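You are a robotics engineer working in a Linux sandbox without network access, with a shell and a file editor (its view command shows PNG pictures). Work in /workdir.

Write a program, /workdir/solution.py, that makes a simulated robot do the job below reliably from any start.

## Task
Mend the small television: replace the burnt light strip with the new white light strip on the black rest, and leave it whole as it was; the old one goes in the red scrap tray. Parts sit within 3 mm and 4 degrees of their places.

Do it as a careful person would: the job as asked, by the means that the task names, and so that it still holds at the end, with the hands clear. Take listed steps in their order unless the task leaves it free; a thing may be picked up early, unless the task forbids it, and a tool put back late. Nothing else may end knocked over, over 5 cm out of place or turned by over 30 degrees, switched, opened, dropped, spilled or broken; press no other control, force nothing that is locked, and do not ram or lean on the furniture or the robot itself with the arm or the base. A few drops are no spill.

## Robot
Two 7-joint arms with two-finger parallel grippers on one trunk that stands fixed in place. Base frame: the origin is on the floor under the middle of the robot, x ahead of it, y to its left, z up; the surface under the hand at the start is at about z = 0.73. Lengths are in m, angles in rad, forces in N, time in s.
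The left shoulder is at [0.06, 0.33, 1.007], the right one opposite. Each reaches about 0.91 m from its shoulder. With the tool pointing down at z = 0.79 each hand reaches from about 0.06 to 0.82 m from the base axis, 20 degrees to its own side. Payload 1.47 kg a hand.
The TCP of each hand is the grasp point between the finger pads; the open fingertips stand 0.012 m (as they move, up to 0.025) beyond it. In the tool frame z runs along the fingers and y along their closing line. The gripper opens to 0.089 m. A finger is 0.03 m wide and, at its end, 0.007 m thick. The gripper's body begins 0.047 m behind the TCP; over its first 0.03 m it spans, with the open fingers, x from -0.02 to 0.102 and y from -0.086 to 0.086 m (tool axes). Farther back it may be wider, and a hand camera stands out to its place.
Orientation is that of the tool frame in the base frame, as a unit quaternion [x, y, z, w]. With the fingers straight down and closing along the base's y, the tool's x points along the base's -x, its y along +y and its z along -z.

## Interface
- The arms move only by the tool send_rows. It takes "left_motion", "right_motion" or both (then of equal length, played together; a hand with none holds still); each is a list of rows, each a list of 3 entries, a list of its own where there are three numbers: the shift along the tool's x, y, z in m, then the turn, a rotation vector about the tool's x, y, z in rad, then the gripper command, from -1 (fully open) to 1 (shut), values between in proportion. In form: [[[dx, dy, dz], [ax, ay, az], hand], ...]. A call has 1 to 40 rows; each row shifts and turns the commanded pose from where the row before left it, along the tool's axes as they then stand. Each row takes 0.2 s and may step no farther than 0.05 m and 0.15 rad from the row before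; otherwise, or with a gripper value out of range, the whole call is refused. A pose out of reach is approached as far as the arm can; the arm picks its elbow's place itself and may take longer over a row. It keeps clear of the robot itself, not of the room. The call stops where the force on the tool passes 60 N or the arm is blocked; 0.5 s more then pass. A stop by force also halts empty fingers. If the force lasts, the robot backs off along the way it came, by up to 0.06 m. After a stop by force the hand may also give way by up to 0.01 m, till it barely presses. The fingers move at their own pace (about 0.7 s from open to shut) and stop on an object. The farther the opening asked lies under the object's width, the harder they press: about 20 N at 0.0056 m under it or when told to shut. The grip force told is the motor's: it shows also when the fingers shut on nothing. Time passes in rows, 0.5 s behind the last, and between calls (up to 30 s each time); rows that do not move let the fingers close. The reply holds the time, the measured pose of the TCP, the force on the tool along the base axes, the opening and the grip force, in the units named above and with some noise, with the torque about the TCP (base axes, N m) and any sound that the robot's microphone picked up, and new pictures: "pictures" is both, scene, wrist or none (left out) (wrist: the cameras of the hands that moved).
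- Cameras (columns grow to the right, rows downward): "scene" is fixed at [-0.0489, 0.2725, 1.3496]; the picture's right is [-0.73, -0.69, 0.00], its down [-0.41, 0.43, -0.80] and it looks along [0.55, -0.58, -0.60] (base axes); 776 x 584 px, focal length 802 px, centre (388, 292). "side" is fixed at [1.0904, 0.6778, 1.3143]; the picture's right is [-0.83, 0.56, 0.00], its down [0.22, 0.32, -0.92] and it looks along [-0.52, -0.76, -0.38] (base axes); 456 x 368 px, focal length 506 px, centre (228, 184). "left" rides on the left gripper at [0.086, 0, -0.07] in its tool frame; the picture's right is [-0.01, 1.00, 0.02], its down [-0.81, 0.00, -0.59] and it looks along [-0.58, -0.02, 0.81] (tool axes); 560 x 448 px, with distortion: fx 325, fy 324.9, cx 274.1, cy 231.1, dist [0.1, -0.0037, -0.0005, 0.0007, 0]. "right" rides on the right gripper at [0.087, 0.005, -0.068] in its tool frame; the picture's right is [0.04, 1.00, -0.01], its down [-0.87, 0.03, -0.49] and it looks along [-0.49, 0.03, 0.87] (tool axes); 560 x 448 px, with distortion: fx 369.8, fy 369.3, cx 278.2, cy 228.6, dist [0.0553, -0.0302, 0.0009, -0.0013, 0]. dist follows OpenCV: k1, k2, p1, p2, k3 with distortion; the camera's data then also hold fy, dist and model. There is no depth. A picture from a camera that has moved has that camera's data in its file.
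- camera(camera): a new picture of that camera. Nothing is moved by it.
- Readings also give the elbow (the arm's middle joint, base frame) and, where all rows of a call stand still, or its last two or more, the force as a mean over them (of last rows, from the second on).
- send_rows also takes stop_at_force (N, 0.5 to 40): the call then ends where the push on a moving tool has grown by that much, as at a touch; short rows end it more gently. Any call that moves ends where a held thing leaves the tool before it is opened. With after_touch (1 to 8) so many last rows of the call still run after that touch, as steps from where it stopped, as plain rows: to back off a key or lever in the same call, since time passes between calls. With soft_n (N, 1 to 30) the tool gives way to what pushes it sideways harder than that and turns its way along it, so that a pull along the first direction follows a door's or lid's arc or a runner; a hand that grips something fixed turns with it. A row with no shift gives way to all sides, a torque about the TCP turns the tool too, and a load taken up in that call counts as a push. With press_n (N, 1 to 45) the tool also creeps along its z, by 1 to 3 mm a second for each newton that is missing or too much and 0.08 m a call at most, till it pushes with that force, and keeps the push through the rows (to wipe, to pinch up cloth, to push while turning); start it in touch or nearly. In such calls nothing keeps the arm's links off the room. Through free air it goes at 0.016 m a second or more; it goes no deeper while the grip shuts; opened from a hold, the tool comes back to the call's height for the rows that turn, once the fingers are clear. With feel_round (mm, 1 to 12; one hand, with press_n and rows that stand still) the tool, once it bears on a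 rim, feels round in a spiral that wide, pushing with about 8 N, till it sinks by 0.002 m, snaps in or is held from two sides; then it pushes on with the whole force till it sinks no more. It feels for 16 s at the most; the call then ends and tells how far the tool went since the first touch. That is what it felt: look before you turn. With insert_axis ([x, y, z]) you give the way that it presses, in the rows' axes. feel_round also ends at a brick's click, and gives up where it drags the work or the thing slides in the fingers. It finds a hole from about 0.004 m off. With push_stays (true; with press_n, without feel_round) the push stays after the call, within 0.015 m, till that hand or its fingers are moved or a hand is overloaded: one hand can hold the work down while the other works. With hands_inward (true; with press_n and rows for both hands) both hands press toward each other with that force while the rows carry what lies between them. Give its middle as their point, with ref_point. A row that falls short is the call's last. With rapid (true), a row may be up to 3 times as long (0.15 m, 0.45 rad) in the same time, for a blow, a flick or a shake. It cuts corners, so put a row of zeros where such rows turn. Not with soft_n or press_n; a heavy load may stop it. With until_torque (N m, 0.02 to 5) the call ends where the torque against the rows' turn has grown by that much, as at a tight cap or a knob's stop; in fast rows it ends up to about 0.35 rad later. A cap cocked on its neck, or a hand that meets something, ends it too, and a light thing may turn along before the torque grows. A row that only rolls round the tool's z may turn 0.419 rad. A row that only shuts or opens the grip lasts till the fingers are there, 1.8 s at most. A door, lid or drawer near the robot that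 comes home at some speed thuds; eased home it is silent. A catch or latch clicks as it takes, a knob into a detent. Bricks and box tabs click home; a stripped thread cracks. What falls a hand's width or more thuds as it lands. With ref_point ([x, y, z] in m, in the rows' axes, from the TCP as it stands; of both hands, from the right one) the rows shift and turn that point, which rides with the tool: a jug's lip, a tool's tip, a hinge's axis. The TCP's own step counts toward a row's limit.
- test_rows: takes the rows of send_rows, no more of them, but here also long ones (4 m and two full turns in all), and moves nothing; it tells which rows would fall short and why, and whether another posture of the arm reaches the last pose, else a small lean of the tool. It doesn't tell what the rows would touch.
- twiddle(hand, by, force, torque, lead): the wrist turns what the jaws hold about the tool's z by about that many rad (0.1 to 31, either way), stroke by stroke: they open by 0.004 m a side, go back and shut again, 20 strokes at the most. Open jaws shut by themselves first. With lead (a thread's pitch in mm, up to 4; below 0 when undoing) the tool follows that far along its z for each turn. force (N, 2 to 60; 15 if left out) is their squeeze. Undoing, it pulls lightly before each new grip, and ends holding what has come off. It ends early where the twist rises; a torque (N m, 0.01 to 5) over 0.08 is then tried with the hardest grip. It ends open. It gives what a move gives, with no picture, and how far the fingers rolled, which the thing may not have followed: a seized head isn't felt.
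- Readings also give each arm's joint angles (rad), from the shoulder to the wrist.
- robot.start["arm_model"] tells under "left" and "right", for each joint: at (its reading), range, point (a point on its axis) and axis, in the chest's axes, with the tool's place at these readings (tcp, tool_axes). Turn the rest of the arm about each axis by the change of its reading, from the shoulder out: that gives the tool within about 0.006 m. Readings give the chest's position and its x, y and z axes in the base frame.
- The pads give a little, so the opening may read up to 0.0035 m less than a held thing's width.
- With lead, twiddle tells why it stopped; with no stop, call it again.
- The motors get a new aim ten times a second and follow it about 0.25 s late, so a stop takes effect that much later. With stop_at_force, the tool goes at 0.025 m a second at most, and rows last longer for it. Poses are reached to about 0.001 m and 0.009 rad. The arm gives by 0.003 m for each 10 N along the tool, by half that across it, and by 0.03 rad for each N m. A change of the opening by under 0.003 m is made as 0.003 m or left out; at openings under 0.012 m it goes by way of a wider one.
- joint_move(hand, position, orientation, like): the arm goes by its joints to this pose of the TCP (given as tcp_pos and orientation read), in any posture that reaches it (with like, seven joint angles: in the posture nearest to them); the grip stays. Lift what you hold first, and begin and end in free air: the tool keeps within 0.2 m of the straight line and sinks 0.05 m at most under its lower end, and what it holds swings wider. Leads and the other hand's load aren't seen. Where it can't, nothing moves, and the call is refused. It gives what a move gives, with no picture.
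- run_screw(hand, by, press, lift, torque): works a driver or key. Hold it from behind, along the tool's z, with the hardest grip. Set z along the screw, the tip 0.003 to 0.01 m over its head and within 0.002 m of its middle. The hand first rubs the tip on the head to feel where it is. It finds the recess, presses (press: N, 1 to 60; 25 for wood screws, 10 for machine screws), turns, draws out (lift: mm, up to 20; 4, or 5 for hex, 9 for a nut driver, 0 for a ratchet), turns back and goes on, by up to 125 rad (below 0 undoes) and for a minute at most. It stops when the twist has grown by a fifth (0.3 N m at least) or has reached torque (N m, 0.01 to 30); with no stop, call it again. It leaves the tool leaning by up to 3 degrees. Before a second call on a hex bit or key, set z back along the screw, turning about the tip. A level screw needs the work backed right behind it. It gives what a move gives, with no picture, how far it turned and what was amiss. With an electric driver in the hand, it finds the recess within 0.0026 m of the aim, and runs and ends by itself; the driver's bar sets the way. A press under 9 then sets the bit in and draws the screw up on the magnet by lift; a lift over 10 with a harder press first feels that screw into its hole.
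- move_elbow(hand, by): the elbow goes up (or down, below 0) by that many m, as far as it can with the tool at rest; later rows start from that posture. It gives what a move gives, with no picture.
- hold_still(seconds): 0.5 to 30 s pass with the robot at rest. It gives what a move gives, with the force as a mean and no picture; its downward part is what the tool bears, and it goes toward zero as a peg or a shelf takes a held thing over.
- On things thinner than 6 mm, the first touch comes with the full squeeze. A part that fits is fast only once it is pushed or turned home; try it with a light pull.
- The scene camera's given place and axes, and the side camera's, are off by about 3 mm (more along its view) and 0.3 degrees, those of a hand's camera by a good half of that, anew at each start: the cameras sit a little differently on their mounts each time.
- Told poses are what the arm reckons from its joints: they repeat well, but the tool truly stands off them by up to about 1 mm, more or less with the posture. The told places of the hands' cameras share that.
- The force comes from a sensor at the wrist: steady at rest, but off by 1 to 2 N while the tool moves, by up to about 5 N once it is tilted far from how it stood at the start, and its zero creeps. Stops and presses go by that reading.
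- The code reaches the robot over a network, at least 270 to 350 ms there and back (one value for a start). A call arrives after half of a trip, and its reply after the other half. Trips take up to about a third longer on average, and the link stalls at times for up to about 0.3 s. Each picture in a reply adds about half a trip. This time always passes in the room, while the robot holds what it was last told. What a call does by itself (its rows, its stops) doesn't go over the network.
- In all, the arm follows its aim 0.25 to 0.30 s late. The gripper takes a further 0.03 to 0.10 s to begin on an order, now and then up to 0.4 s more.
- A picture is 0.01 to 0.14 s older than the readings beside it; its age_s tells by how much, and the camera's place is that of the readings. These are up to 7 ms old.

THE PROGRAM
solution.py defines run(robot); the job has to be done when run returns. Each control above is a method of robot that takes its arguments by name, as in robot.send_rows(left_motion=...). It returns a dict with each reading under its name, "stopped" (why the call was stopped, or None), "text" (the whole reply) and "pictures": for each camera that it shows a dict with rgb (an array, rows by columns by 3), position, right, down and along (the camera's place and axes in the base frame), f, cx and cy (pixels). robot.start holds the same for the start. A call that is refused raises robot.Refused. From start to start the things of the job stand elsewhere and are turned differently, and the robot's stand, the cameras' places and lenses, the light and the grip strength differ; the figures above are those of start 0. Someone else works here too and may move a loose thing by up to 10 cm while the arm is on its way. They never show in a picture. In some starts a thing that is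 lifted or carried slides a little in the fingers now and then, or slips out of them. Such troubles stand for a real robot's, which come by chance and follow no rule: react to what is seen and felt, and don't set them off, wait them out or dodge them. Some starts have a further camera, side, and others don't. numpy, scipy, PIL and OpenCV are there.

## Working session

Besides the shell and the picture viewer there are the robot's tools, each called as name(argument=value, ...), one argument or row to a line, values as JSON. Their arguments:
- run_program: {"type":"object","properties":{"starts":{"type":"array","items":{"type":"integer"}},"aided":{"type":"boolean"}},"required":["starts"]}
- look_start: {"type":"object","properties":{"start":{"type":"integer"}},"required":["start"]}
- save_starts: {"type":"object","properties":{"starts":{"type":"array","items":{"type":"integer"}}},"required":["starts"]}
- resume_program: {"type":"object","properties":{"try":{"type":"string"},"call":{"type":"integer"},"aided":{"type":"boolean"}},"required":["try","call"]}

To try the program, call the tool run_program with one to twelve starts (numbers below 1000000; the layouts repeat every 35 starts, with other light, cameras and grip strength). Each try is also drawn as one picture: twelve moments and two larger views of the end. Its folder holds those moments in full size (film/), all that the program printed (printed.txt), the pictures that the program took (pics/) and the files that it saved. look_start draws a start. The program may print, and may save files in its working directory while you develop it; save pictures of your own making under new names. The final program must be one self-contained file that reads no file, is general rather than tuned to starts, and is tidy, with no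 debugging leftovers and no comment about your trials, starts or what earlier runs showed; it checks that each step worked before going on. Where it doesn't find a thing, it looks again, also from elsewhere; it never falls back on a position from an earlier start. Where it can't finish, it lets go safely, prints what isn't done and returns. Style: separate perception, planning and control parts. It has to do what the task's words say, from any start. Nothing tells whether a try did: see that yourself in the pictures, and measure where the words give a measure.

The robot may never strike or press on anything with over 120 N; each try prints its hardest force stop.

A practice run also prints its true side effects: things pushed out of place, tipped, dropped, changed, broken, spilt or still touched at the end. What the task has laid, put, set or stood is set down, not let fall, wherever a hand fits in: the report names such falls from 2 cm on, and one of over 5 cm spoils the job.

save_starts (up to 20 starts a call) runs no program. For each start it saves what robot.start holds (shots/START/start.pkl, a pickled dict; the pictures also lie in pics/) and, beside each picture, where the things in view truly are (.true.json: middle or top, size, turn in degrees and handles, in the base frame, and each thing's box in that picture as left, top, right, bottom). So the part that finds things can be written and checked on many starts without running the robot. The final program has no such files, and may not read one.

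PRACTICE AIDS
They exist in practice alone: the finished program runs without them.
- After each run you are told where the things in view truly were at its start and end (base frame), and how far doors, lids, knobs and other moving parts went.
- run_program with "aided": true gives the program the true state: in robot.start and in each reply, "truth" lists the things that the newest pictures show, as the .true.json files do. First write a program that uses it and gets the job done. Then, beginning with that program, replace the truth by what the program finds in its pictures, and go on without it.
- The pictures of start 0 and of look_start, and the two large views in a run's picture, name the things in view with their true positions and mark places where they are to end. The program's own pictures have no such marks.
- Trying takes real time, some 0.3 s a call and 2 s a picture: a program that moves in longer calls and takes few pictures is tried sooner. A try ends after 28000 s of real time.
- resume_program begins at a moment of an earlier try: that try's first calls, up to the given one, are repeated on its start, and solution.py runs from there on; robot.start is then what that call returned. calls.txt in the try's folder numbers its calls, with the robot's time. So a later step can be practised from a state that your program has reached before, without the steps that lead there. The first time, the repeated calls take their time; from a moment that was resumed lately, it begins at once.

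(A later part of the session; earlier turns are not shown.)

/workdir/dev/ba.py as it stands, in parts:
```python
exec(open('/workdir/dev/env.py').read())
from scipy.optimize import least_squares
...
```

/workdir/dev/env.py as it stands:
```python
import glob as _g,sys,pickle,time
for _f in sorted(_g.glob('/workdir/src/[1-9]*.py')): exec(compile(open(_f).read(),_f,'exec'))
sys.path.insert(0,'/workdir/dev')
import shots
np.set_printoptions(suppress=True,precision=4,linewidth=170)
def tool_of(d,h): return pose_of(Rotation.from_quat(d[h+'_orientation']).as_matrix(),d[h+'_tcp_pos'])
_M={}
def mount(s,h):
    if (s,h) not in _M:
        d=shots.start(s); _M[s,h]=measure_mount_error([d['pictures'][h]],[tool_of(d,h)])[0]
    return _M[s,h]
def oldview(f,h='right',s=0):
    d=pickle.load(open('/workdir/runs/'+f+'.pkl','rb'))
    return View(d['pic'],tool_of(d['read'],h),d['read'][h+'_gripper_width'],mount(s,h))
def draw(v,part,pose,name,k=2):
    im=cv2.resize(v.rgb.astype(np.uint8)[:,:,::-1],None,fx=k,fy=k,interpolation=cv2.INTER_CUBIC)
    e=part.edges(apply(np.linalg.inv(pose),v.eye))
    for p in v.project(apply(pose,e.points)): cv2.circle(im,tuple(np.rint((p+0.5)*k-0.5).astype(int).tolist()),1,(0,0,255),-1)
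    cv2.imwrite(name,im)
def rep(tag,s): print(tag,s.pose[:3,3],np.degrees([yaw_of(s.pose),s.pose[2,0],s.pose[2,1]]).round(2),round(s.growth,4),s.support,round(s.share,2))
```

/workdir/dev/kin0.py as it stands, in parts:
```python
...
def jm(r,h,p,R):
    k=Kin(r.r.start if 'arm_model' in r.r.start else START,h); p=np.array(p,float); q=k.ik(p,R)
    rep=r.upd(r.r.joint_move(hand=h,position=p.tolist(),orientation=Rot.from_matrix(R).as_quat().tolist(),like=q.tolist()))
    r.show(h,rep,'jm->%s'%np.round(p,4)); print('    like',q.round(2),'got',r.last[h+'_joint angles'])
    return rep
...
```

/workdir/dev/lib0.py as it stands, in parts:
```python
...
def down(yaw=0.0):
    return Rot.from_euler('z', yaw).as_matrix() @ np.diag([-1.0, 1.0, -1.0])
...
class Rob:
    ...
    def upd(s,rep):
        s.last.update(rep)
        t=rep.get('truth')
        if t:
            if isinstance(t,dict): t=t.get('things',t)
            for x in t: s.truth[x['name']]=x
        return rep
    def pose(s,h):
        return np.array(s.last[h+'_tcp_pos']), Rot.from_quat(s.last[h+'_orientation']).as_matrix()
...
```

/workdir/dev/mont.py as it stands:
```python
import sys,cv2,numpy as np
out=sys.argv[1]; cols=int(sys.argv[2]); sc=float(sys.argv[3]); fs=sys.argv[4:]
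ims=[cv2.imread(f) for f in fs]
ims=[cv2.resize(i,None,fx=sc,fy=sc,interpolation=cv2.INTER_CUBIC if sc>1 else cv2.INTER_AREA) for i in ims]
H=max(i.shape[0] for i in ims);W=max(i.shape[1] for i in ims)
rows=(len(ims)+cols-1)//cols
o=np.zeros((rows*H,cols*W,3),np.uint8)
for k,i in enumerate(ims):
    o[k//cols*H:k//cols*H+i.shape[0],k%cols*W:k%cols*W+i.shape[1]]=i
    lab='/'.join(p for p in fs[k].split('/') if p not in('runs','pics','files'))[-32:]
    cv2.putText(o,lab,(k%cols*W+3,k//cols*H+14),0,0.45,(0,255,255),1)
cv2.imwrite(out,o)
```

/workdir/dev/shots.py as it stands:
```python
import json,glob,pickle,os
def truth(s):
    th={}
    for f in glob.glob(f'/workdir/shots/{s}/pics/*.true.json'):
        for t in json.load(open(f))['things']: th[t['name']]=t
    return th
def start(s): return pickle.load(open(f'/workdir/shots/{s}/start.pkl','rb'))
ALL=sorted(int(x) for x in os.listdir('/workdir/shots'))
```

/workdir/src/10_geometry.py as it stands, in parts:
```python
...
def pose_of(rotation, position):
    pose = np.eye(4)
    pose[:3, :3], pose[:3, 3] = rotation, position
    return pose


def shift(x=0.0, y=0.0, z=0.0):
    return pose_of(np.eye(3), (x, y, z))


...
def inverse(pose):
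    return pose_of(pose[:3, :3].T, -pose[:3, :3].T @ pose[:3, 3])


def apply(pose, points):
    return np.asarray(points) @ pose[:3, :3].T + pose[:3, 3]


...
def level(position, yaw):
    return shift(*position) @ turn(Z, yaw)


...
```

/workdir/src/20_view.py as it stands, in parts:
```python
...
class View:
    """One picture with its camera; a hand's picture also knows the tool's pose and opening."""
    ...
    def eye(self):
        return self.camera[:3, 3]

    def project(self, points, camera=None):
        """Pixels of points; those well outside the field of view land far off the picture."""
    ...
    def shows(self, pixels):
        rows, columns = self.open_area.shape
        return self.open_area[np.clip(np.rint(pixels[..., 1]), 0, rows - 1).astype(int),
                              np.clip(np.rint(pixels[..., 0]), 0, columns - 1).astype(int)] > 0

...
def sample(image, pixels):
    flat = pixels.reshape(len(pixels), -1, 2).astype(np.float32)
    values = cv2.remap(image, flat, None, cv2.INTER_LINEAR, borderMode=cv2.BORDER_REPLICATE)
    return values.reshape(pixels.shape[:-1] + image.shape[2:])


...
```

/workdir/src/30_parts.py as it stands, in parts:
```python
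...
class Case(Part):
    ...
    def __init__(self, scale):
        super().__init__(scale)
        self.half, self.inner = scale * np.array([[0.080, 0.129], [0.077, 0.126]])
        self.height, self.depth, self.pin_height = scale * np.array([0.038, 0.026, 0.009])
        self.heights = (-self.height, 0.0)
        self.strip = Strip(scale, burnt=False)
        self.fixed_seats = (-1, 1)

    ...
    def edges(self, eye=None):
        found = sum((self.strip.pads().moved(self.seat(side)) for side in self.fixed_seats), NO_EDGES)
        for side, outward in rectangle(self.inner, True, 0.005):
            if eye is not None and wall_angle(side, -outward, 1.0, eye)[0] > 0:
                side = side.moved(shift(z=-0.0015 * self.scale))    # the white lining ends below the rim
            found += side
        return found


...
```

```bash
cd /workdir && python - <<'E'
import re
s=open('src/30_parts.py').read()
s=s.replace("[[0.080, 0.129], [0.077, 0.126]]","[[0.080, 0.129], [0.076, 0.125]]").replace("shift(z=-0.0015 * self.scale))    # the white","shift(z=-0.002 * self.scale))    # the white")
open('src/30_parts.py','w').write(s)
E
cat > dev/x.py <<'E'
START=pickle.load(open('/workdir/shots/0/start.pkl','rb'))
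def run(robot):
    r=Rob(robot); h='right'
    print(robot.start['text'])
    yaw=np.radians(-16); R=down(yaw+np.pi/2)
    p=np.array([0.528,-0.135,0.83])
    def rd(tag,cmd):
        pp,RR=r.pose(h); print(tag,r.last['time_s'],((pp-cmd)*1000).round(2),(Rot.from_matrix(R.T@RR).as_rotvec()*1000).round(1))
    def cam(cmd):
        rep=r.r.camera(camera=h); v=View(rep['pictures'][h]); T=v.camera@inverse(M0)
        print('   cam',((T[:3,3]-cmd)*1000).round(2),(Rot.from_matrix(R.T@T[:3,:3]).as_rotvec()*1000).round(1),[k for k in rep])
    def step(d,n=1,still=0):
        r.upd(r.r.send_rows(right_motion=[[(R.T@d/n).tolist(),[0,0,0],r.grip[h]]]*n+[[[0,0,0],[0,0,0],r.grip[h]]]*still))
    M0=inverse(pose_of(Rot.from_quat(START[h+'_orientation']).as_matrix(),START[h+'_tcp_pos']))@View(START['pictures'][h]).camera
    jm(r,h,p,R); rd('jm',p)
    for i in range(3): r.upd(r.r.hold_still(seconds=0.5)); rd(' still',p)
    for d in([0.03,0,0],[0,0.03,0],[0,0,-0.03],[-0.03,-0.03,0.03],[0.003,0,0],[-0.003,0,0],[0,0.003,0],[0,-0.003,0]):
        d=np.array(d); p=p+d; step(d); rd('step %s'%d,p)
        for i in range(2): r.upd(r.r.hold_still(seconds=0.5)); rd(' still',p)
    for ax in(0,1):
      for sg in(1,1,1,1,-1,-1,-1,-1):
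        d=np.eye(3)[ax]*sg*0.0003; p=p+d; step(d); rd('step %s'%d,p)
    cam(p)
    r.upd(r.r.hold_still(seconds=5)); rd(' still5',p)
    print(r.last['text'])
    rep=r.r.test_rows(right_motion=[[[0.3,0,0],[0,0,0],0],[[0,0.6,0],[0,0,0],0]]); print(rep)
E
cat src/10_geometry.py src/20_view.py src/30_parts.py dev/lib0.py dev/kin0.py > /tmp/pre.py; echo >> /tmp/pre.py; cat /tmp/pre.py dev/x.py > solution.py
```

```text
(no output)
```

resume_program(
  try="012_start0",
  call=145,
  aided=true,
)

```text
start 0: the program crashed; ended at 288 s after 14 calls; force stops 0; side effects: none; picture: runs/014_start0/film.png
truly, at the start (base frame, m): small television case middle [0.565, -0.144, 0.748], turned -106.0 degrees; white light strip middle [0.427, -0.045, 0.747], turned -119.0 degrees; silver-framed screen middle [0.565, -0.144, 0.776], turned -106.0 degrees; scrap top [0.356, -0.425, 0.733], turned -92.0 degrees; red scrap tray middle [0.356, -0.425, 0.74], turned -92.0 degrees; black rest middle [0.427, -0.045, 0.736], turned -119.0 degrees; backlight leaflet middle [0.813, -0.287, 0.855], turned -84.0 degrees
truly, at the end (base frame, m): small television case middle [0.564, -0.144, 0.748], turned -106.0 degrees; white light strip middle [0.6, -0.155, 0.746], turned -106.0 degrees; white light strip middle [0.427, -0.045, 0.747], turned -119.0 degrees; white diffuser panel middle [0.522, 0.183, 0.767], turned -106.0 degrees; silver-framed screen middle [0.522, 0.18, 0.744], turned -106.0 degrees; blue support post middle [0.612, -0.112, 0.752], turned -106.0 degrees; blue support post middle [0.587, -0.198, 0.752], turned -106.0 degrees; blue support post middle [0.586, -0.064, 0.751], turned -106.0 degrees; blue support post middle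 [0.54, -0.225, 0.751], turned -106.0 degrees; burnt light strip middle [0.357, -0.423, 0.738], turned -93.0 degrees; scrap top [0.356, -0.425, 0.733], turned -92.0 degrees; black rest middle [0.427, -0.045, 0.736], turned -119.0 degrees; backlight leaflet middle [0.813, -0.287, 0.855], turned -84.0 degrees; red scrap tray middle [0.356, -0.425, 0.74], turned -92.0 degrees; red valve middle [0.803, 0.309, 0.77], turned -123.0 degrees
taken
jm->[ 0.528 -0.135  0.83 ] right t 270.9 p [0.5286, -0.1358, 0.8295] F [-0.2, 0.0, -0.1] T [0.0, -0.05, 0.0] w 0.0297 0.1 []
    like [ 0.39  0.31  0.    2.07 -0.    0.76  2.24] got [0.4, 0.307, -0.007, 2.072, 0.009, 0.763, 2.234]
jm 270.9 [ 0.6 -0.8 -0.5] [-2.  -4.  -2.7]
 still 272.3 [ 0.5 -0.6 -0.6] [-2.  -4.  -2.7]
 still 273.7 [ 0.5 -0.6 -0.6] [-2.  -4.  -2.7]
 still 275.0 [ 0.5 -0.7 -0.6] [-2.  -4.  -2.7]
step [0.03 0.   0.  ] 276.1 [-0.1 -0.6  0. ] [-4.8 -3.6 -2.7]
 still 277.5 [-0.6 -0.8 -0.3] [-2.  -4.  -2.7]
 still 278.9 [-0.6 -0.8 -0.3] [-2.  -4.  -2.7]
step [0.   0.03 0.  ] 280.1 [-0.4  0.3 -0.7] [-3.2 -2.4 -1.1]
 still 281.4 [ 0.  -0.1  0. ] [-1.6 -1.2  0.1]
 still 282.8 [ 0.  -0.2  0. ] [-1.6 -1.2  0.1]
step [ 0.    0.   -0.03] 284.8 [-0.2 -0.1  0.8] [-1.6 -1.2  0.1]
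 still 286.1 [-0.1 -0.1  1. ] [-1.6 -1.2  0.1]
 still 287.4 [-0.1  0.   1. ] [-1.6 -1.2  0.1]
Traceback (most recent call last):
  File "solution.py", line 691, in run
    d=np.array(d); p=p+d; step(d); rd('step %s'%d,p)
                          ~~~~^^^
  File "solution.py", line 686, in step
    r.upd(r.r.send_rows(right_motion=[[(R.T@d/n).tolist(),[0,0,0],r.grip[h]]]*n+[[[0,0,0],[0,0,0],r.grip[h]]]*still))
          ~~~~~~~~~~~~~^^^^^^^^^^^^^^^^^^^^^^^^^^^^^^^^^^^^^^^^^^^^^^^^^^^^^^^^^^^^^^^^^^^^^^^^^^^^^^^^^^^^^^^^^^^^^
Refused: row 1 steps farther than a row can; nothing moved
```

```bash
cd /workdir && sed -i 's/\[-0.03,-0.03,0.03\]/[-0.025,-0.025,0.025]/' dev/x.py && cat /tmp/pre.py dev/x.py > solution.py; cat start0/pics/000_right.json
```

```text
{"position": [0.3455, -0.3837, 1.0856], "right": [-0.0394, 0.9992, 0.015], "down": [0.8705, 0.027, 0.4916], "along": [0.4907, 0.0324, -0.8708], "f": 369.8, "cx": 278.2, "cy": 228.6, "fy": 369.3, "dist": [0.0553, -0.0302, 0.0009, -0.0013, 0], "model": "radial", "age_s": 0.034}
```

resume_program(
  try="012_start0",
  call=145,
  aided=false,
)

```text
start 0: the program ran to its end; ended at 331 s after 47 calls; force stops 0; side effects: none; picture: runs/015_start0/film.png
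truly, at the start (base frame, m): small television case middle [0.565, -0.144, 0.748], turned -106.0 degrees; white light strip middle [0.427, -0.045, 0.747], turned -119.0 degrees; silver-framed screen middle [0.565, -0.144, 0.776], turned -106.0 degrees; scrap top [0.356, -0.425, 0.733], turned -92.0 degrees; red scrap tray middle [0.356, -0.425, 0.74], turned -92.0 degrees; black rest middle [0.427, -0.045, 0.736], turned -119.0 degrees; backlight leaflet middle [0.813, -0.287, 0.855], turned -84.0 degrees
truly, at the end (base frame, m): small television case middle [0.564, -0.144, 0.748], turned -106.0 degrees; white light strip middle [0.6, -0.155, 0.746], turned -106.0 degrees; white light strip middle [0.427, -0.045, 0.747], turned -119.0 degrees; white diffuser panel middle [0.522, 0.183, 0.767], turned -106.0 degrees; silver-framed screen middle [0.522, 0.18, 0.744], turned -106.0 degrees; blue support post middle [0.612, -0.112, 0.752], turned -106.0 degrees; blue support post middle [0.587, -0.198, 0.752], turned -106.0 degrees; blue support post middle [0.586, -0.064, 0.751], turned -106.0 degrees; blue support post middle [0.54, -0.225, 0.751], turned -106.0 degrees; burnt light strip middle [0.357, -0.423, 0.738], turned -93.0 degrees; scrap top [0.356, -0.425, 0.733], turned -92.0 degrees; black rest middle [0.427, -0.045, 0.736], turned -119.0 degrees; backlight leaflet middle [0.813, -0.287, 0.855], turned -84.0 degrees; red scrap tray middle [0.356, -0.425, 0.74], turned -92.0 degrees
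4 [0.2 0.6 0. ] [-1.6 -1.2  1.7]
 still 306.8 [0.2 0.6 0. ] [-1.6 -1.2  1.7]
step [0.0003 0.     0.    ] 307.9 [-0.1  0.6  0. ] [-0.4 -2.8  1.7]
step [0.0003 0.     0.    ] 308.9 [-0.4  0.6  0. ] [-0.4 -2.8  1.7]
step [0.0003 0.     0.    ] 310.0 [-0.1 -0.5  0.2] [-1.6 -1.2  1.7]
step [0.0003 0.     0.    ] 311.2 [0.2 0.3 0.1] [-1.6 -1.2  1.7]
step [-0.0003 -0.     -0.    ] 312.2 [0.5 0.3 0.2] [-0.4 -2.8  1.7]
step [-0.0003 -0.     -0.    ] 313.3 [ 0.3 -0.2  0.1] [-0.4 -2.8  1.7]
step [-0.0003 -0.     -0.    ] 314.6 [ 0.5 -0.2  0. ] [-1.6 -1.2  1.7]
step [-0.0003 -0.     -0.    ] 315.6 [0.  0.5 0.1] [-0.4 -2.8  1.7]
step [0.     0.0003 0.    ] 316.7 [0.1 0.1 0. ] [-0.4 -2.8  1.7]
step [0.     0.0003 0.    ] 317.8 [ 0.1 -0.2  0.1] [-0.4 -2.8  1.7]
step [0.     0.0003 0.    ] 318.9 [ 0.1 -0.5  0.1] [-1.6 -1.2  1.7]
step [0.     0.0003 0.    ] 320.0 [0.2 0.7 0.1] [-1.6 -1.2  1.7]
step [-0.     -0.0003 -0.    ] 321.1 [0.2 0.8 0.2] [-0.4 -2.8  1.7]
step [-0.     -0.0003 -0.    ] 322.2 [ 0.1 -0.4  0.2] [-0.4 -2.8  1.7]
step [-0.     -0.0003 -0.    ] 323.3 [0.1 0.  0.2] [-1.6 -1.2  1.7]
step [-0.     -0.0003 -0.    ] 324.4 [0.1 0.3 0.2] [-1.6 -1.2  1.7]
   cam [0.05 0.72 0.23] [-0.5 -4.1  1.9] ['stopped', 'text', 'taken', 'pictures']
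 still5 330.8 [0.1 0.3 0.2] [-0.4 -2.8  1.7]
time_s: 330.8
left_tcp_pos: [0.4497, 0.3497, 1.0002]
left_orientation: [0.68, 0.733, 0.001, -0.001]
left_ft_force: [-0.4, 0.1, -0.6]
left_mean force: [-0.44, 0.27, -0.59]
left_ft_torque: [-0.03, -0.07, 0.01]
left_gripper_width: 0.0889
left_grip_force: 0.0
left_joint angles: [-0.065, -0.286, 0.016, 2.241, 0.0, 1.187, 1.593]
left_elbow: [0.0281, 0.327, 1.3031]
right_tcp_pos: [0.5331, -0.1297, 0.8252]
right_orientation: [-0.601, 0.799, 0.001, 0.001]
right_ft_force: [0.1, -0.5, 0.3]
right_mean force: [-0.14, -0.18, 0.1]
right_ft_torque: [0.08, 0.0, 0.0]
right_gripper_width: 0.0297
right_grip_force: 0.1
right_joint angles: [0.415, 0.333, -0.016, 2.047, 0.01, 0.761, 2.246]
right_elbow: [0.193, -0.2719, 1.2671]
chest position: [-0.0001, 0.0001, 1.0069]
chest axes: [[1.0, 0.0, 0.0], [0.0, 1.0, 0.0], [0.0, 0.0, 1.0]]
{'stopped': None, 'text': 'right hand would fall short: row 2 (row 2: joint 2, 4 at its end (1 is at the shoulder); short by 0.349 m and 0.0 rad; another posture of the arm reaches the last pose)', 'right hand would fall short': 'row 2 (row 2: joint 2, 4 at its end (1 is at the shoulder); short by 0.349 m and 0.0 rad; another posture of the arm reaches the last pose)', 'pictures': {}}
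```

```bash
cd /workdir && head -48 runs/015_start0/printed.txt
```

```text
taken
jm->[ 0.528 -0.135  0.83 ] right t 270.7 p [0.5282, -0.1351, 0.8298] F [0.1, 0.3, -0.1] T [-0.02, -0.01, 0.0] w 0.0297 0.0 []
    like [ 0.39  0.31  0.    2.07 -0.    0.76  2.24] got [0.405, 0.305, -0.01, 2.073, 0.003, 0.761, 2.244]
jm 270.7 [ 0.2 -0.1 -0.2] [1.6 1.2 1.7]
 still 272.1 [ 0.4 -0.5 -0.4] [ 1.2 -1.6  1.7]
 still 273.4 [ 0.3 -0.5 -0.4] [-1.6 -1.2  1.7]
 still 274.8 [ 0.3 -0.5 -0.4] [-1.6 -1.2  1.7]
step [0.03 0.   0.  ] 275.9 [-0.1 -0.3 -0.4] [-1.6 -1.2  1.7]
 still 277.3 [-0.6 -0.5 -0.6] [-0.4 -2.8  1.7]
 still 278.7 [-0.6 -0.6 -0.7] [-0.4 -2.8  1.7]
step [0.   0.03 0.  ] 280.0 [-0.5  0.1 -0.6] [-2.8  0.4  1.7]
 still 281.4 [-0.4 -0.6 -0.7] [-0.4 -2.8  1.7]
 still 282.8 [-0.5 -0.6 -0.7] [-1.6 -1.2  1.7]
step [ 0.    0.   -0.03] 284.7 [0.1 0.5 0.2] [-0.4 -2.8  1.7]
 still 286.0 [-0.1  0.9  0. ] [-0.4 -2.8  1.7]
 still 287.4 [-0.1  0.9  0. ] [-0.4 -2.8  1.7]
step [-0.025 -0.025  0.025] 288.6 [0.2 0.4 0.2] [-0.4 -2.8  1.7]
 still 290.0 [0.2 0.5 0.2] [-0.4 -2.8  1.7]
 still 291.3 [0.2 0.5 0.2] [-1.6 -1.2  1.7]
step [0.003 0.    0.   ] 292.4 [-0.2 -0.1 -0.3] [-2.8  0.4  1.7]
 still 293.8 [-0.2  0.1  0. ] [-1.6 -1.2  1.7]
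 still 295.1 [-0.2  0.1  0. ] [-1.6 -1.2  1.7]
step [-0.003  0.     0.   ] 296.2 [0.1 0.7 0.6] [-0.4 -2.8  1.7]
 still 297.6 [0.  0.6 0.3] [-1.6 -1.2  1.7]
 still 298.9 [0.  0.6 0.3] [-0.4 -2.8  1.7]
step [0.    0.003 0.   ] 300.1 [0.1 0.3 0.2] [-2.8  0.4  1.7]
 still 301.5 [0.2 0.1 0.3] [-0.4 -2.8  1.7]
 still 302.9 [0.2 0.1 0.3] [-1.6 -1.2  1.7]
step [ 0.    -0.003  0.   ] 304.1 [0.3 0.5 0.1] [-0.4 -2.8  1.7]
 still 305.4 [0.2 0.6 0. ] [-1.6 -1.2  1.7]
 still 306.8 [0.2 0.6 0. ] [-1.6 -1.2  1.7]
step [0.0003 0.     0.    ] 307.9 [-0.1  0.6  0. ] [-0.4 -2.8  1.7]
step [0.0003 0.     0.    ] 308.9 [-0.4  0.6  0. ] [-0.4 -2.8  1.7]
step [0.0003 0.     0.    ] 310.0 [-0.1 -0.5  0.2] [-1.6 -1.2  1.7]
step [0.0003 0.     0.    ] 311.2 [0.2 0.3 0.1] [-1.6 -1.2  1.7]
step [-0.0003 -0.     -0.    ] 312.2 [0.5 0.3 0.2] [-0.4 -2.8  1.7]
step [-0.0003 -0.     -0.    ] 313.3 [ 0.3 -0.2  0.1] [-0.4 -2.8  1.7]
step [-0.0003 -0.     -0.    ] 314.6 [ 0.5 -0.2  0. ] [-1.6 -1.2  1.7]
step [-0.0003 -0.     -0.    ] 315.6 [0.  0.5 0.1] [-0.4 -2.8  1.7]
step [0.     0.0003 0.    ] 316.7 [0.1 0.1 0. ] [-0.4 -2.8  1.7]
step [0.     0.0003 0.    ] 317.8 [ 0.1 -0.2  0.1] [-0.4 -2.8  1.7]
step [0.     0.0003 0.    ] 318.9 [ 0.1 -0.5  0.1] [-1.6 -1.2  1.7]
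step [0.     0.0003 0.    ] 320.0 [0.2 0.7 0.1] [-1.6 -1.2  1.7]
step [-0.     -0.0003 -0.    ] 321.1 [0.2 0.8 0.2] [-0.4 -2.8  1.7]
step [-0.     -0.0003 -0.    ] 322.2 [ 0.1 -0.4  0.2] [-0.4 -2.8  1.7]
step [-0.     -0.0003 -0.    ] 323.3 [0.1 0.  0.2] [-1.6 -1.2  1.7]
step [-0.     -0.0003 -0.    ] 324.4 [0.1 0.3 0.2] [-1.6 -1.2  1.7]
   cam [0.05 0.72 0.23] [-0.5 -4.1  1.9] ['stopped', 'text', 'taken', 'pictures']
```

```bash
cd /workdir && cat > dev/ortho.py <<'E'
exec(open('/workdir/dev/env.py').read())
tiles=[]
for s in range(35):
    d=shots.start(s); th=shots.truth(s); z=th['small television case']['foot_top_z'][0]
    cell=0.004; xs=np.arange(1.15,0.15,-cell); ys=np.arange(0.75,-0.85,-cell)
    G=np.stack(np.meshgrid(xs,ys,[z],indexing='ij'),-1)[:,:,0]
    im=np.zeros(G.shape[:2]+(3,),np.float32)
    for c in('side','scene','right','left'):
        if c not in d['pictures']: continue
        v=View(d['pictures'][c],tool_of(d,c),0.0889) if c in HANDS else View(d['pictures'][c])
        px=v.project(G); ok=v.shows(px); im[ok]=sample(v.rgb,px)[ok]
    im=np.ascontiguousarray(im[:,:,::-1].astype(np.uint8))
    P=lambda p:(int((0.75-p[1])/cell),int((1.15-p[0])/cell))
    for n,t in th.items():
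        if 'centre' not in t: continue
        T=level(t['centre'],np.radians(t['yaw'])); a,b=t['size'][0]/2,t['size'][1]/2
        cv2.polylines(im,[np.array([P(p) for p in apply(T,[(a,b,0),(-a,b,0),(-a,-b,0),(a,-b,0)])])],True,(0,255,0),1)
    for sg in(1,-1): cv2.circle(im,P((0.06,sg*0.33)),int(0.7/cell),(255,255,255) if sg>0 else (0,255,255),1)
    cv2.putText(im,str(s),(3,15),0,0.6,(0,255,255),2); tiles.append(im)
tiles.append(tiles[0]*0)
cv2.imwrite('/tmp/o1.png',np.vstack([np.hstack(tiles[i:i+5]) for i in range(0,35,5)]))
E
python dev/ortho.py
```

```text
(no output)
```

View /tmp/o1.png

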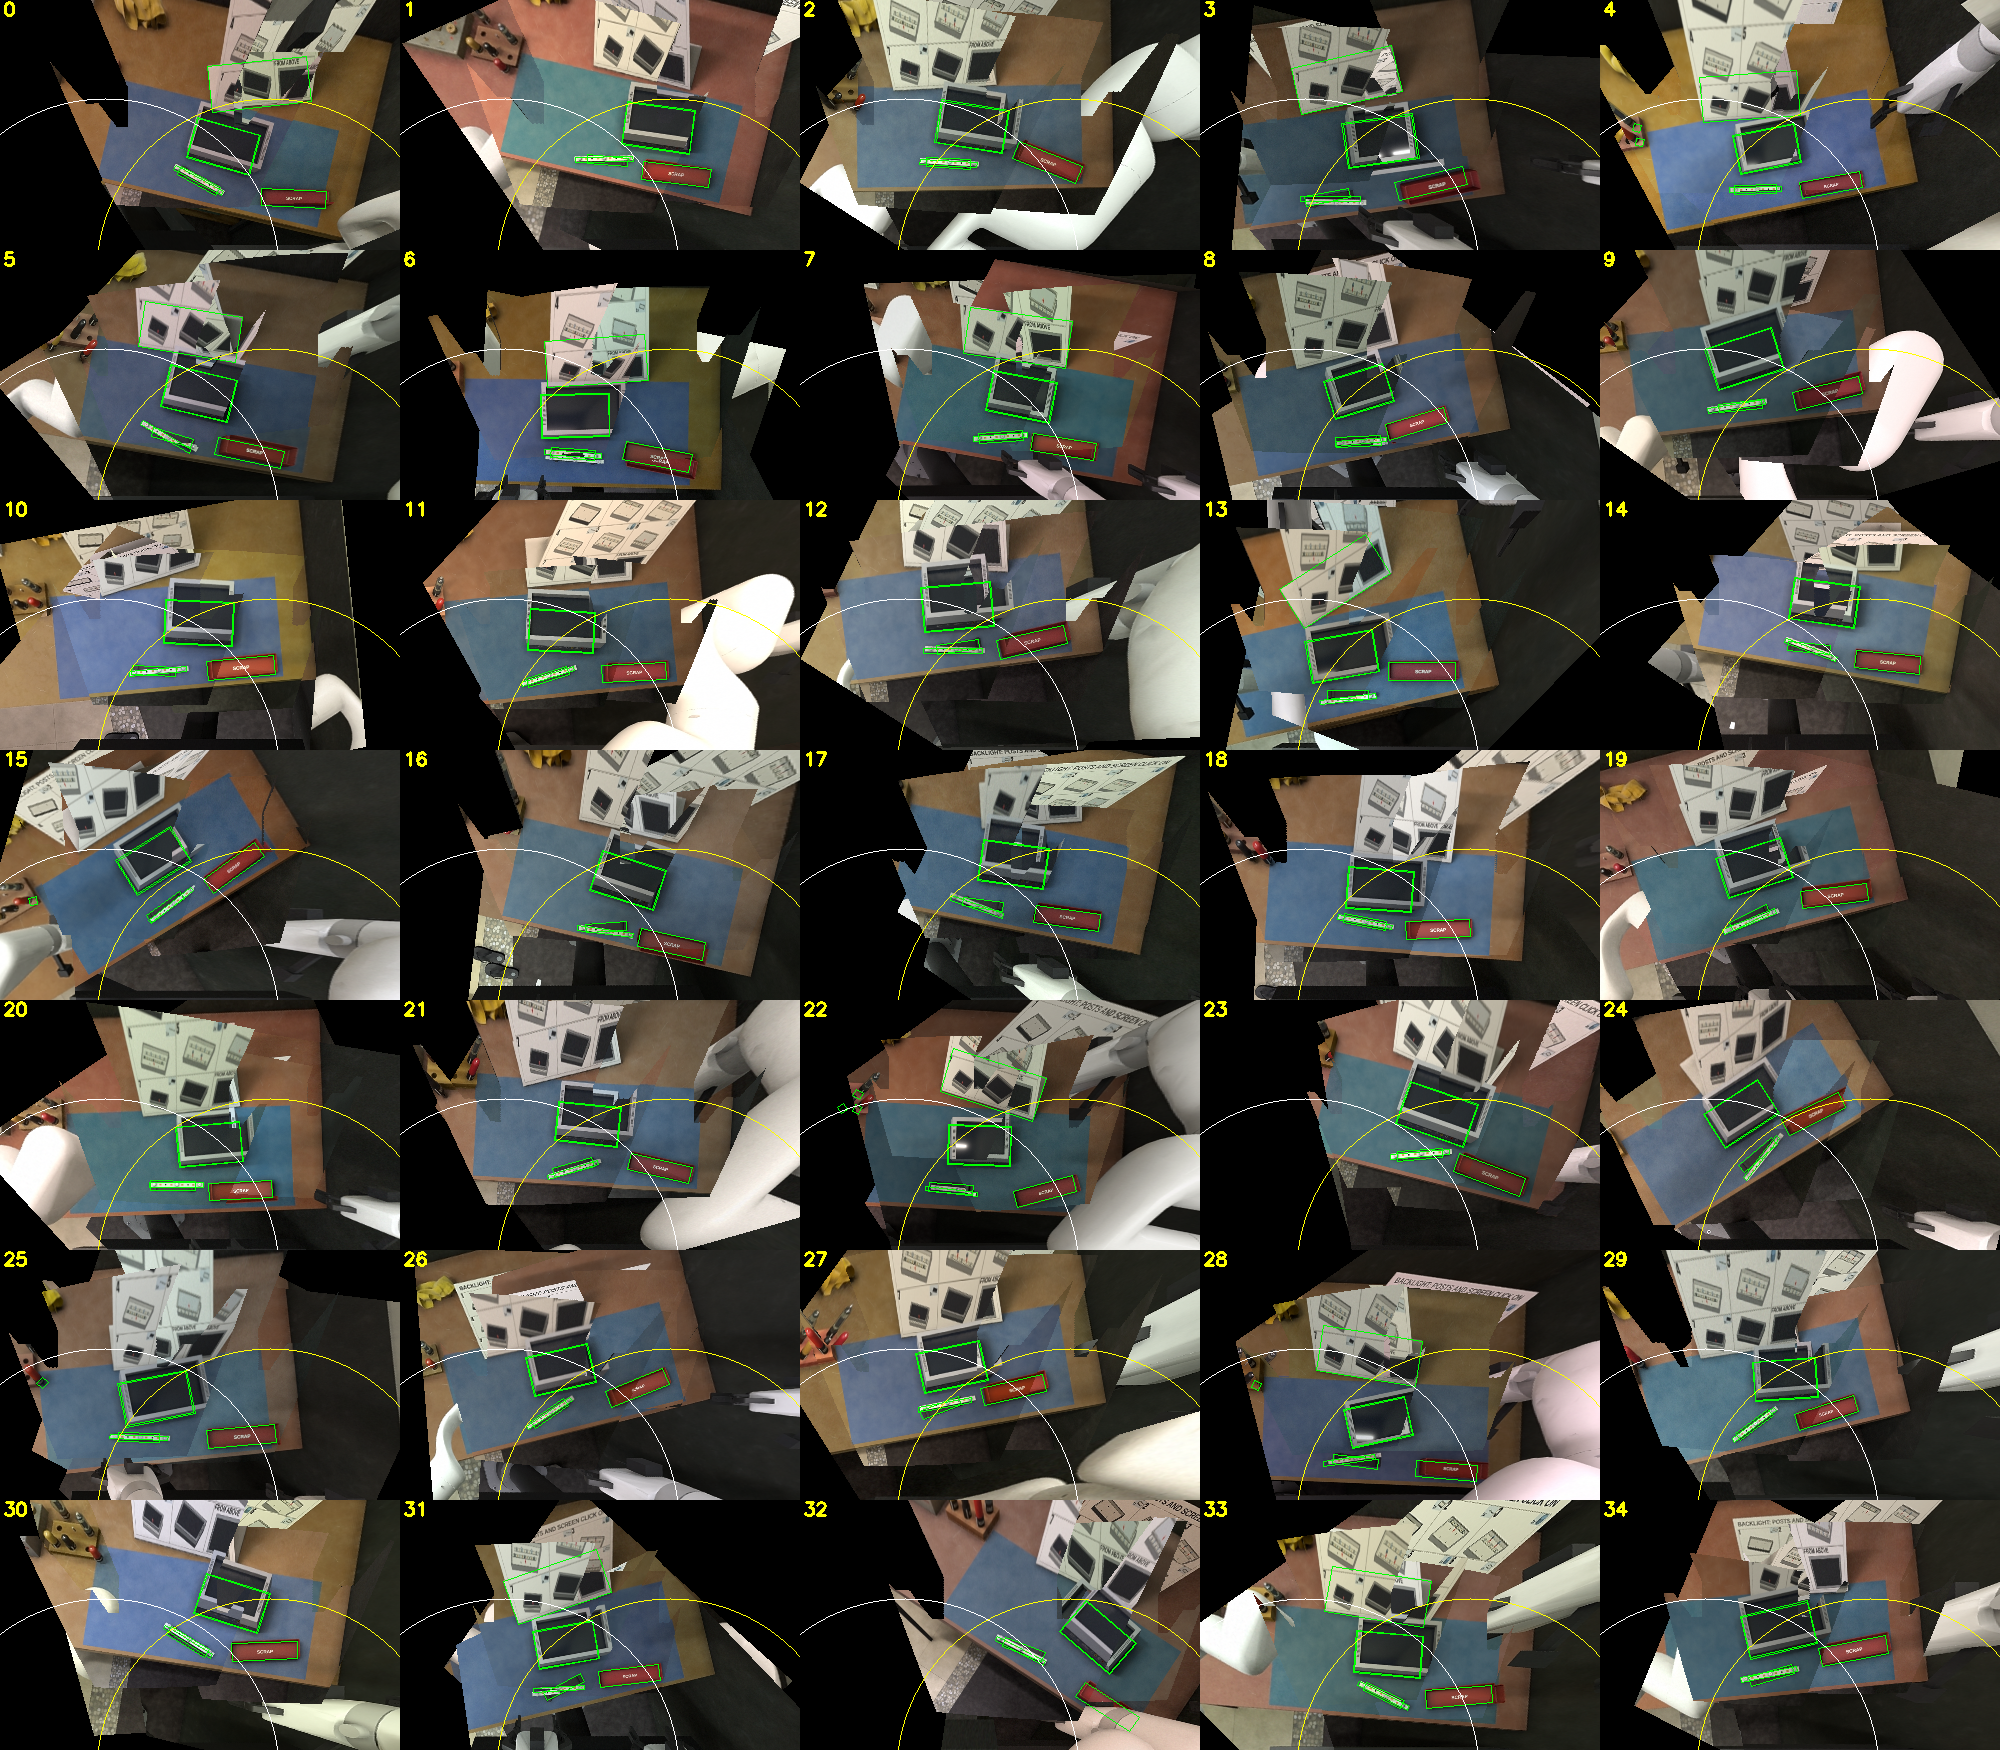

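```bash
cd /workdir && cat > dev/t.py <<'E'
exec(open('/workdir/dev/env.py').read())
for s in range(35):
    d=shots.start(s); th=shots.truth(s); c=th['small television case']
    print(s,d['left_tcp_pos'],d['right_tcp_pos'],'side' in d['pictures'],c['centre'][:2],c['yaw']+90,'strip',th['white light strip']['yaw']+90,[k for t in th.values() for k in t if 'handle' in k], np.round([d['pictures'][h]['f'] for h in HANDS]), np.round([np.degrees(np.arccos(-d['pictures'][h]['along'][2])) for h in HANDS]),d['pictures']['left']['rgb'].shape)
print(d['arm_model']['left']['range'],d['arm_model']['right']['range'])
E
python dev/t.py; python dev/mont.py /tmp/m.png 3 0.8 $(for s in 11 15 24 27 31 13; do ls shots/$s/pics/*scene.png; done) $(for s in 11 15 24 27 31 13 26 34; do ls shots/$s/pics/*side.png 2>/dev/null; done | head -3)
```

```text
0 [0.3899, 0.0279, 1.0661] [0.432, -0.3892, 1.0187] True [0.565, -0.144] -16.0 strip -29.0 [] [325. 370.] [36. 29.] (448, 560, 3)
1 [0.3882, -0.0541, 1.078] [0.4252, -0.4741, 1.0761] True [0.639, -0.284] -8.0 strip 181.0 [] [349. 326.] [32. 33.] (448, 560, 3)
2 [0.4007, 0.2318, 1.0681] [0.4292, -0.1729, 1.0461] True [0.643, 0.061] -9.0 strip -3.0 [] [330. 320.] [32. 29.] (448, 560, 3)
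3 [0.4623, 0.2664, 0.9923] [0.5862, -0.192, 0.9722] True [0.585, 0.028] 8.0 strip 180.0 [] [397. 333.] [35. 36.] (448, 560, 3)
4 [0.4725, 0.2493, 1.0003] [0.4389, -0.1474, 0.9861] True [0.553, 0.081] 11.0 strip 1.0 [] [315. 385.] [34. 36.] (448, 560, 3)
5 [0.442, 0.1343, 0.9861] [0.4787, -0.3572, 0.9913] True [0.576, -0.046] -13.0 strip -31.0 [] [381. 375.] [34. 36.] (448, 560, 3)
6 [0.4261, 0.1811, 1.0029] [0.4051, -0.2234, 1.0701] True [0.487, 0.049] 1.0 strip -4.0 [] [348. 376.] [31. 30.] (448, 560, 3)
7 [0.461, 0.0426, 0.9837] [0.4366, -0.309, 1.0172] True [0.563, -0.136] -11.0 strip 4.0 [] [383. 355.] [31. 31.] (448, 560, 3)
8 [0.4048, 0.295, 1.0449] [0.485, -0.0996, 1.0049] True [0.584, 0.114] 17.0 strip 185.0 [] [375. 326.] [32. 32.] (448, 560, 3)
9 [0.408, 0.2182, 1.0603] [0.3784, -0.1001, 1.0608] True [0.713, 0.171] 18.0 strip 189.0 [] [310. 395.] [34. 28.] (448, 560, 3)
10 [0.4323, 0.1647, 1.0185] [0.4144, -0.2055, 1.0176] True [0.658, -0.046] -3.0 strip 185.0 [] [363. 349.] [27. 27.] (448, 560, 3)
11 [0.4238, 0.1858, 1.0349] [0.4333, -0.1626, 1.0192] True [0.625, 0.103] -3.0 strip 17.0 [] [375. 391.] [27. 29.] (448, 560, 3)
12 [0.4554, 0.2785, 1.0149] [0.4462, -0.1234, 0.9856] True [0.722, 0.12] 5.0 strip 0.0 [] [338. 322.] [29. 31.] (448, 560, 3)
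13 [0.4514, 0.32, 0.9749] [0.3884, -0.0505, 1.0792] True [0.523, 0.181] 10.0 strip 7.0 [] [350. 373.] [33. 33.] (448, 560, 3)
14 [0.4556, 0.0782, 1.0076] [0.4242, -0.36, 1.0543] True [0.739, -0.148] -8.0 strip -21.0 [] [372. 386.] [29. 30.] (448, 560, 3)
15 [0.4767, 0.2413, 1.0103] [0.4888, -0.1002, 1.0441] True [0.706, 0.135] 32.0 strip 218.0 [] [362. 321.] [31. 26.] (448, 560, 3)
16 [0.4564, 0.0768, 1.0066] [0.412, -0.3784, 1.0125] True [0.628, -0.162] -18.0 strip 172.0 [] [331. 395.] [36. 34.] (448, 560, 3)
17 [0.4565, 0.0735, 0.9814] [0.4082, -0.3446, 1.0502] True [0.692, -0.104] -8.0 strip 161.0 [] [363. 388.] [35. 31.] (448, 560, 3)
18 [0.4234, 0.187, 1.0708] [0.4149, -0.2053, 1.0457] True [0.591, 0.029] -4.0 strip -11.0 [] [341. 343.] [28. 31.] (448, 560, 3)
19 [0.4697, 0.2534, 1.0038] [0.4442, -0.1295, 0.9946] True [0.678, 0.132] 18.0 strip 202.0 [] [325. 340.] [31. 30.] (448, 560, 3)
20 [0.3865, 0.0621, 1.0752] [0.4775, -0.3148, 0.9957] True [0.572, -0.089] 5.0 strip 180.0 [] [385. 356.] [33. 28.] (448, 560, 3)
21 [0.4333, 0.1631, 1.0192] [0.4142, -0.2057, 1.0652] True [0.653, -0.002] -6.0 strip 197.0 [] [316. 366.] [33. 35.] (448, 560, 3)
22 [0.6118, 0.216, 0.9833] [0.4388, -0.1453, 0.995] True [0.569, 0.031] -2.0 strip -6.0 [] [384. 315.] [28. 28.] (448, 560, 3)
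23 [0.4626, -0.0172, 1.0343] [0.3852, -0.315, 1.0695] True [0.693, -0.198] -19.0 strip 5.0 [] [370. 312.] [35. 36.] (448, 560, 3)
24 [0.3681, 0.2799, 1.0756] [0.4474, -0.1177, 1.001] True [0.695, 0.184] 33.0 strip 232.0 [] [317. 343.] [30. 30.] (448, 560, 3)
25 [0.4326, 0.3133, 1.0419] [0.3846, -0.0741, 1.0814] True [0.555, 0.124] 11.0 strip -2.0 [] [338. 328.] [29. 35.] (448, 560, 3)
26 [0.4125, 0.21, 1.0263] [0.5834, -0.1941, 0.9831] True [0.67, 0.106] 13.0 strip 34.0 [] [325. 385.] [29. 32.] (448, 560, 3)
27 [0.3774, 0.2666, 1.073] [0.4435, -0.1319, 1.062] True [0.682, 0.142] 12.0 strip 11.0 [] [336. 342.] [33. 33.] (448, 560, 3)
28 [0.4213, 0.1913, 1.0094] [0.4234, -0.186, 1.0281] True [0.459, 0.036] 12.0 strip 188.0 [] [369. 372.] [31. 31.] (448, 560, 3)
29 [0.4232, 0.1871, 1.0498] [0.4103, -0.2139, 1.0413] True [0.631, 0.009] 4.0 strip 37.0 [] [335. 352.] [33. 30.] (448, 560, 3)
30 [0.4553, 0.084, 1.0445] [0.4456, -0.2944, 1.0431] True [0.736, -0.178] -18.0 strip -32.0 [] [360. 346.] [35. 31.] (448, 560, 3)
31 [0.4604, 0.2032, 0.9796] [0.4516, -0.0992, 1.0076] True [0.569, 0.086] 10.0 strip 183.0 [] [396. 419.] [35. 27.] (448, 560, 3)
32 [0.3847, -0.0746, 1.0817] [0.3814, -0.4921, 1.0377] True [0.6, -0.442] -41.0 strip 153.0 [] [319. 405.] [31. 35.] (448, 560, 3)
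33 [0.4369, 0.1519, 1.0009] [0.3282, -0.2143, 1.0072] True [0.533, -0.004] -5.0 strip -26.0 [] [334. 400.] [30. 33.] (448, 560, 3)
34 [0.4422, 0.1354, 1.0085] [0.4683, -0.2565, 0.9848] True [0.63, 0.034] 13.0 strip 191.0 [] [370. 334.] [27. 31.] (448, 560, 3)
[[-3.05433, 3.05433], [-2.02458, 2.05949], [-3.05433, 3.05433], [-0.05236, 3.15905], [-3.05433, 3.05433], [-1.65806, 3.10669], [-3.05433, 3.05433]] [[-3.05433, 3.05433], [-2.02458, 2.05949], [-3.05433, 3.05433], [-0.05236, 3.15905], [-3.05433, 3.05433], [-1.65806, 3.10669], [-3.05433, 3.05433]]
```

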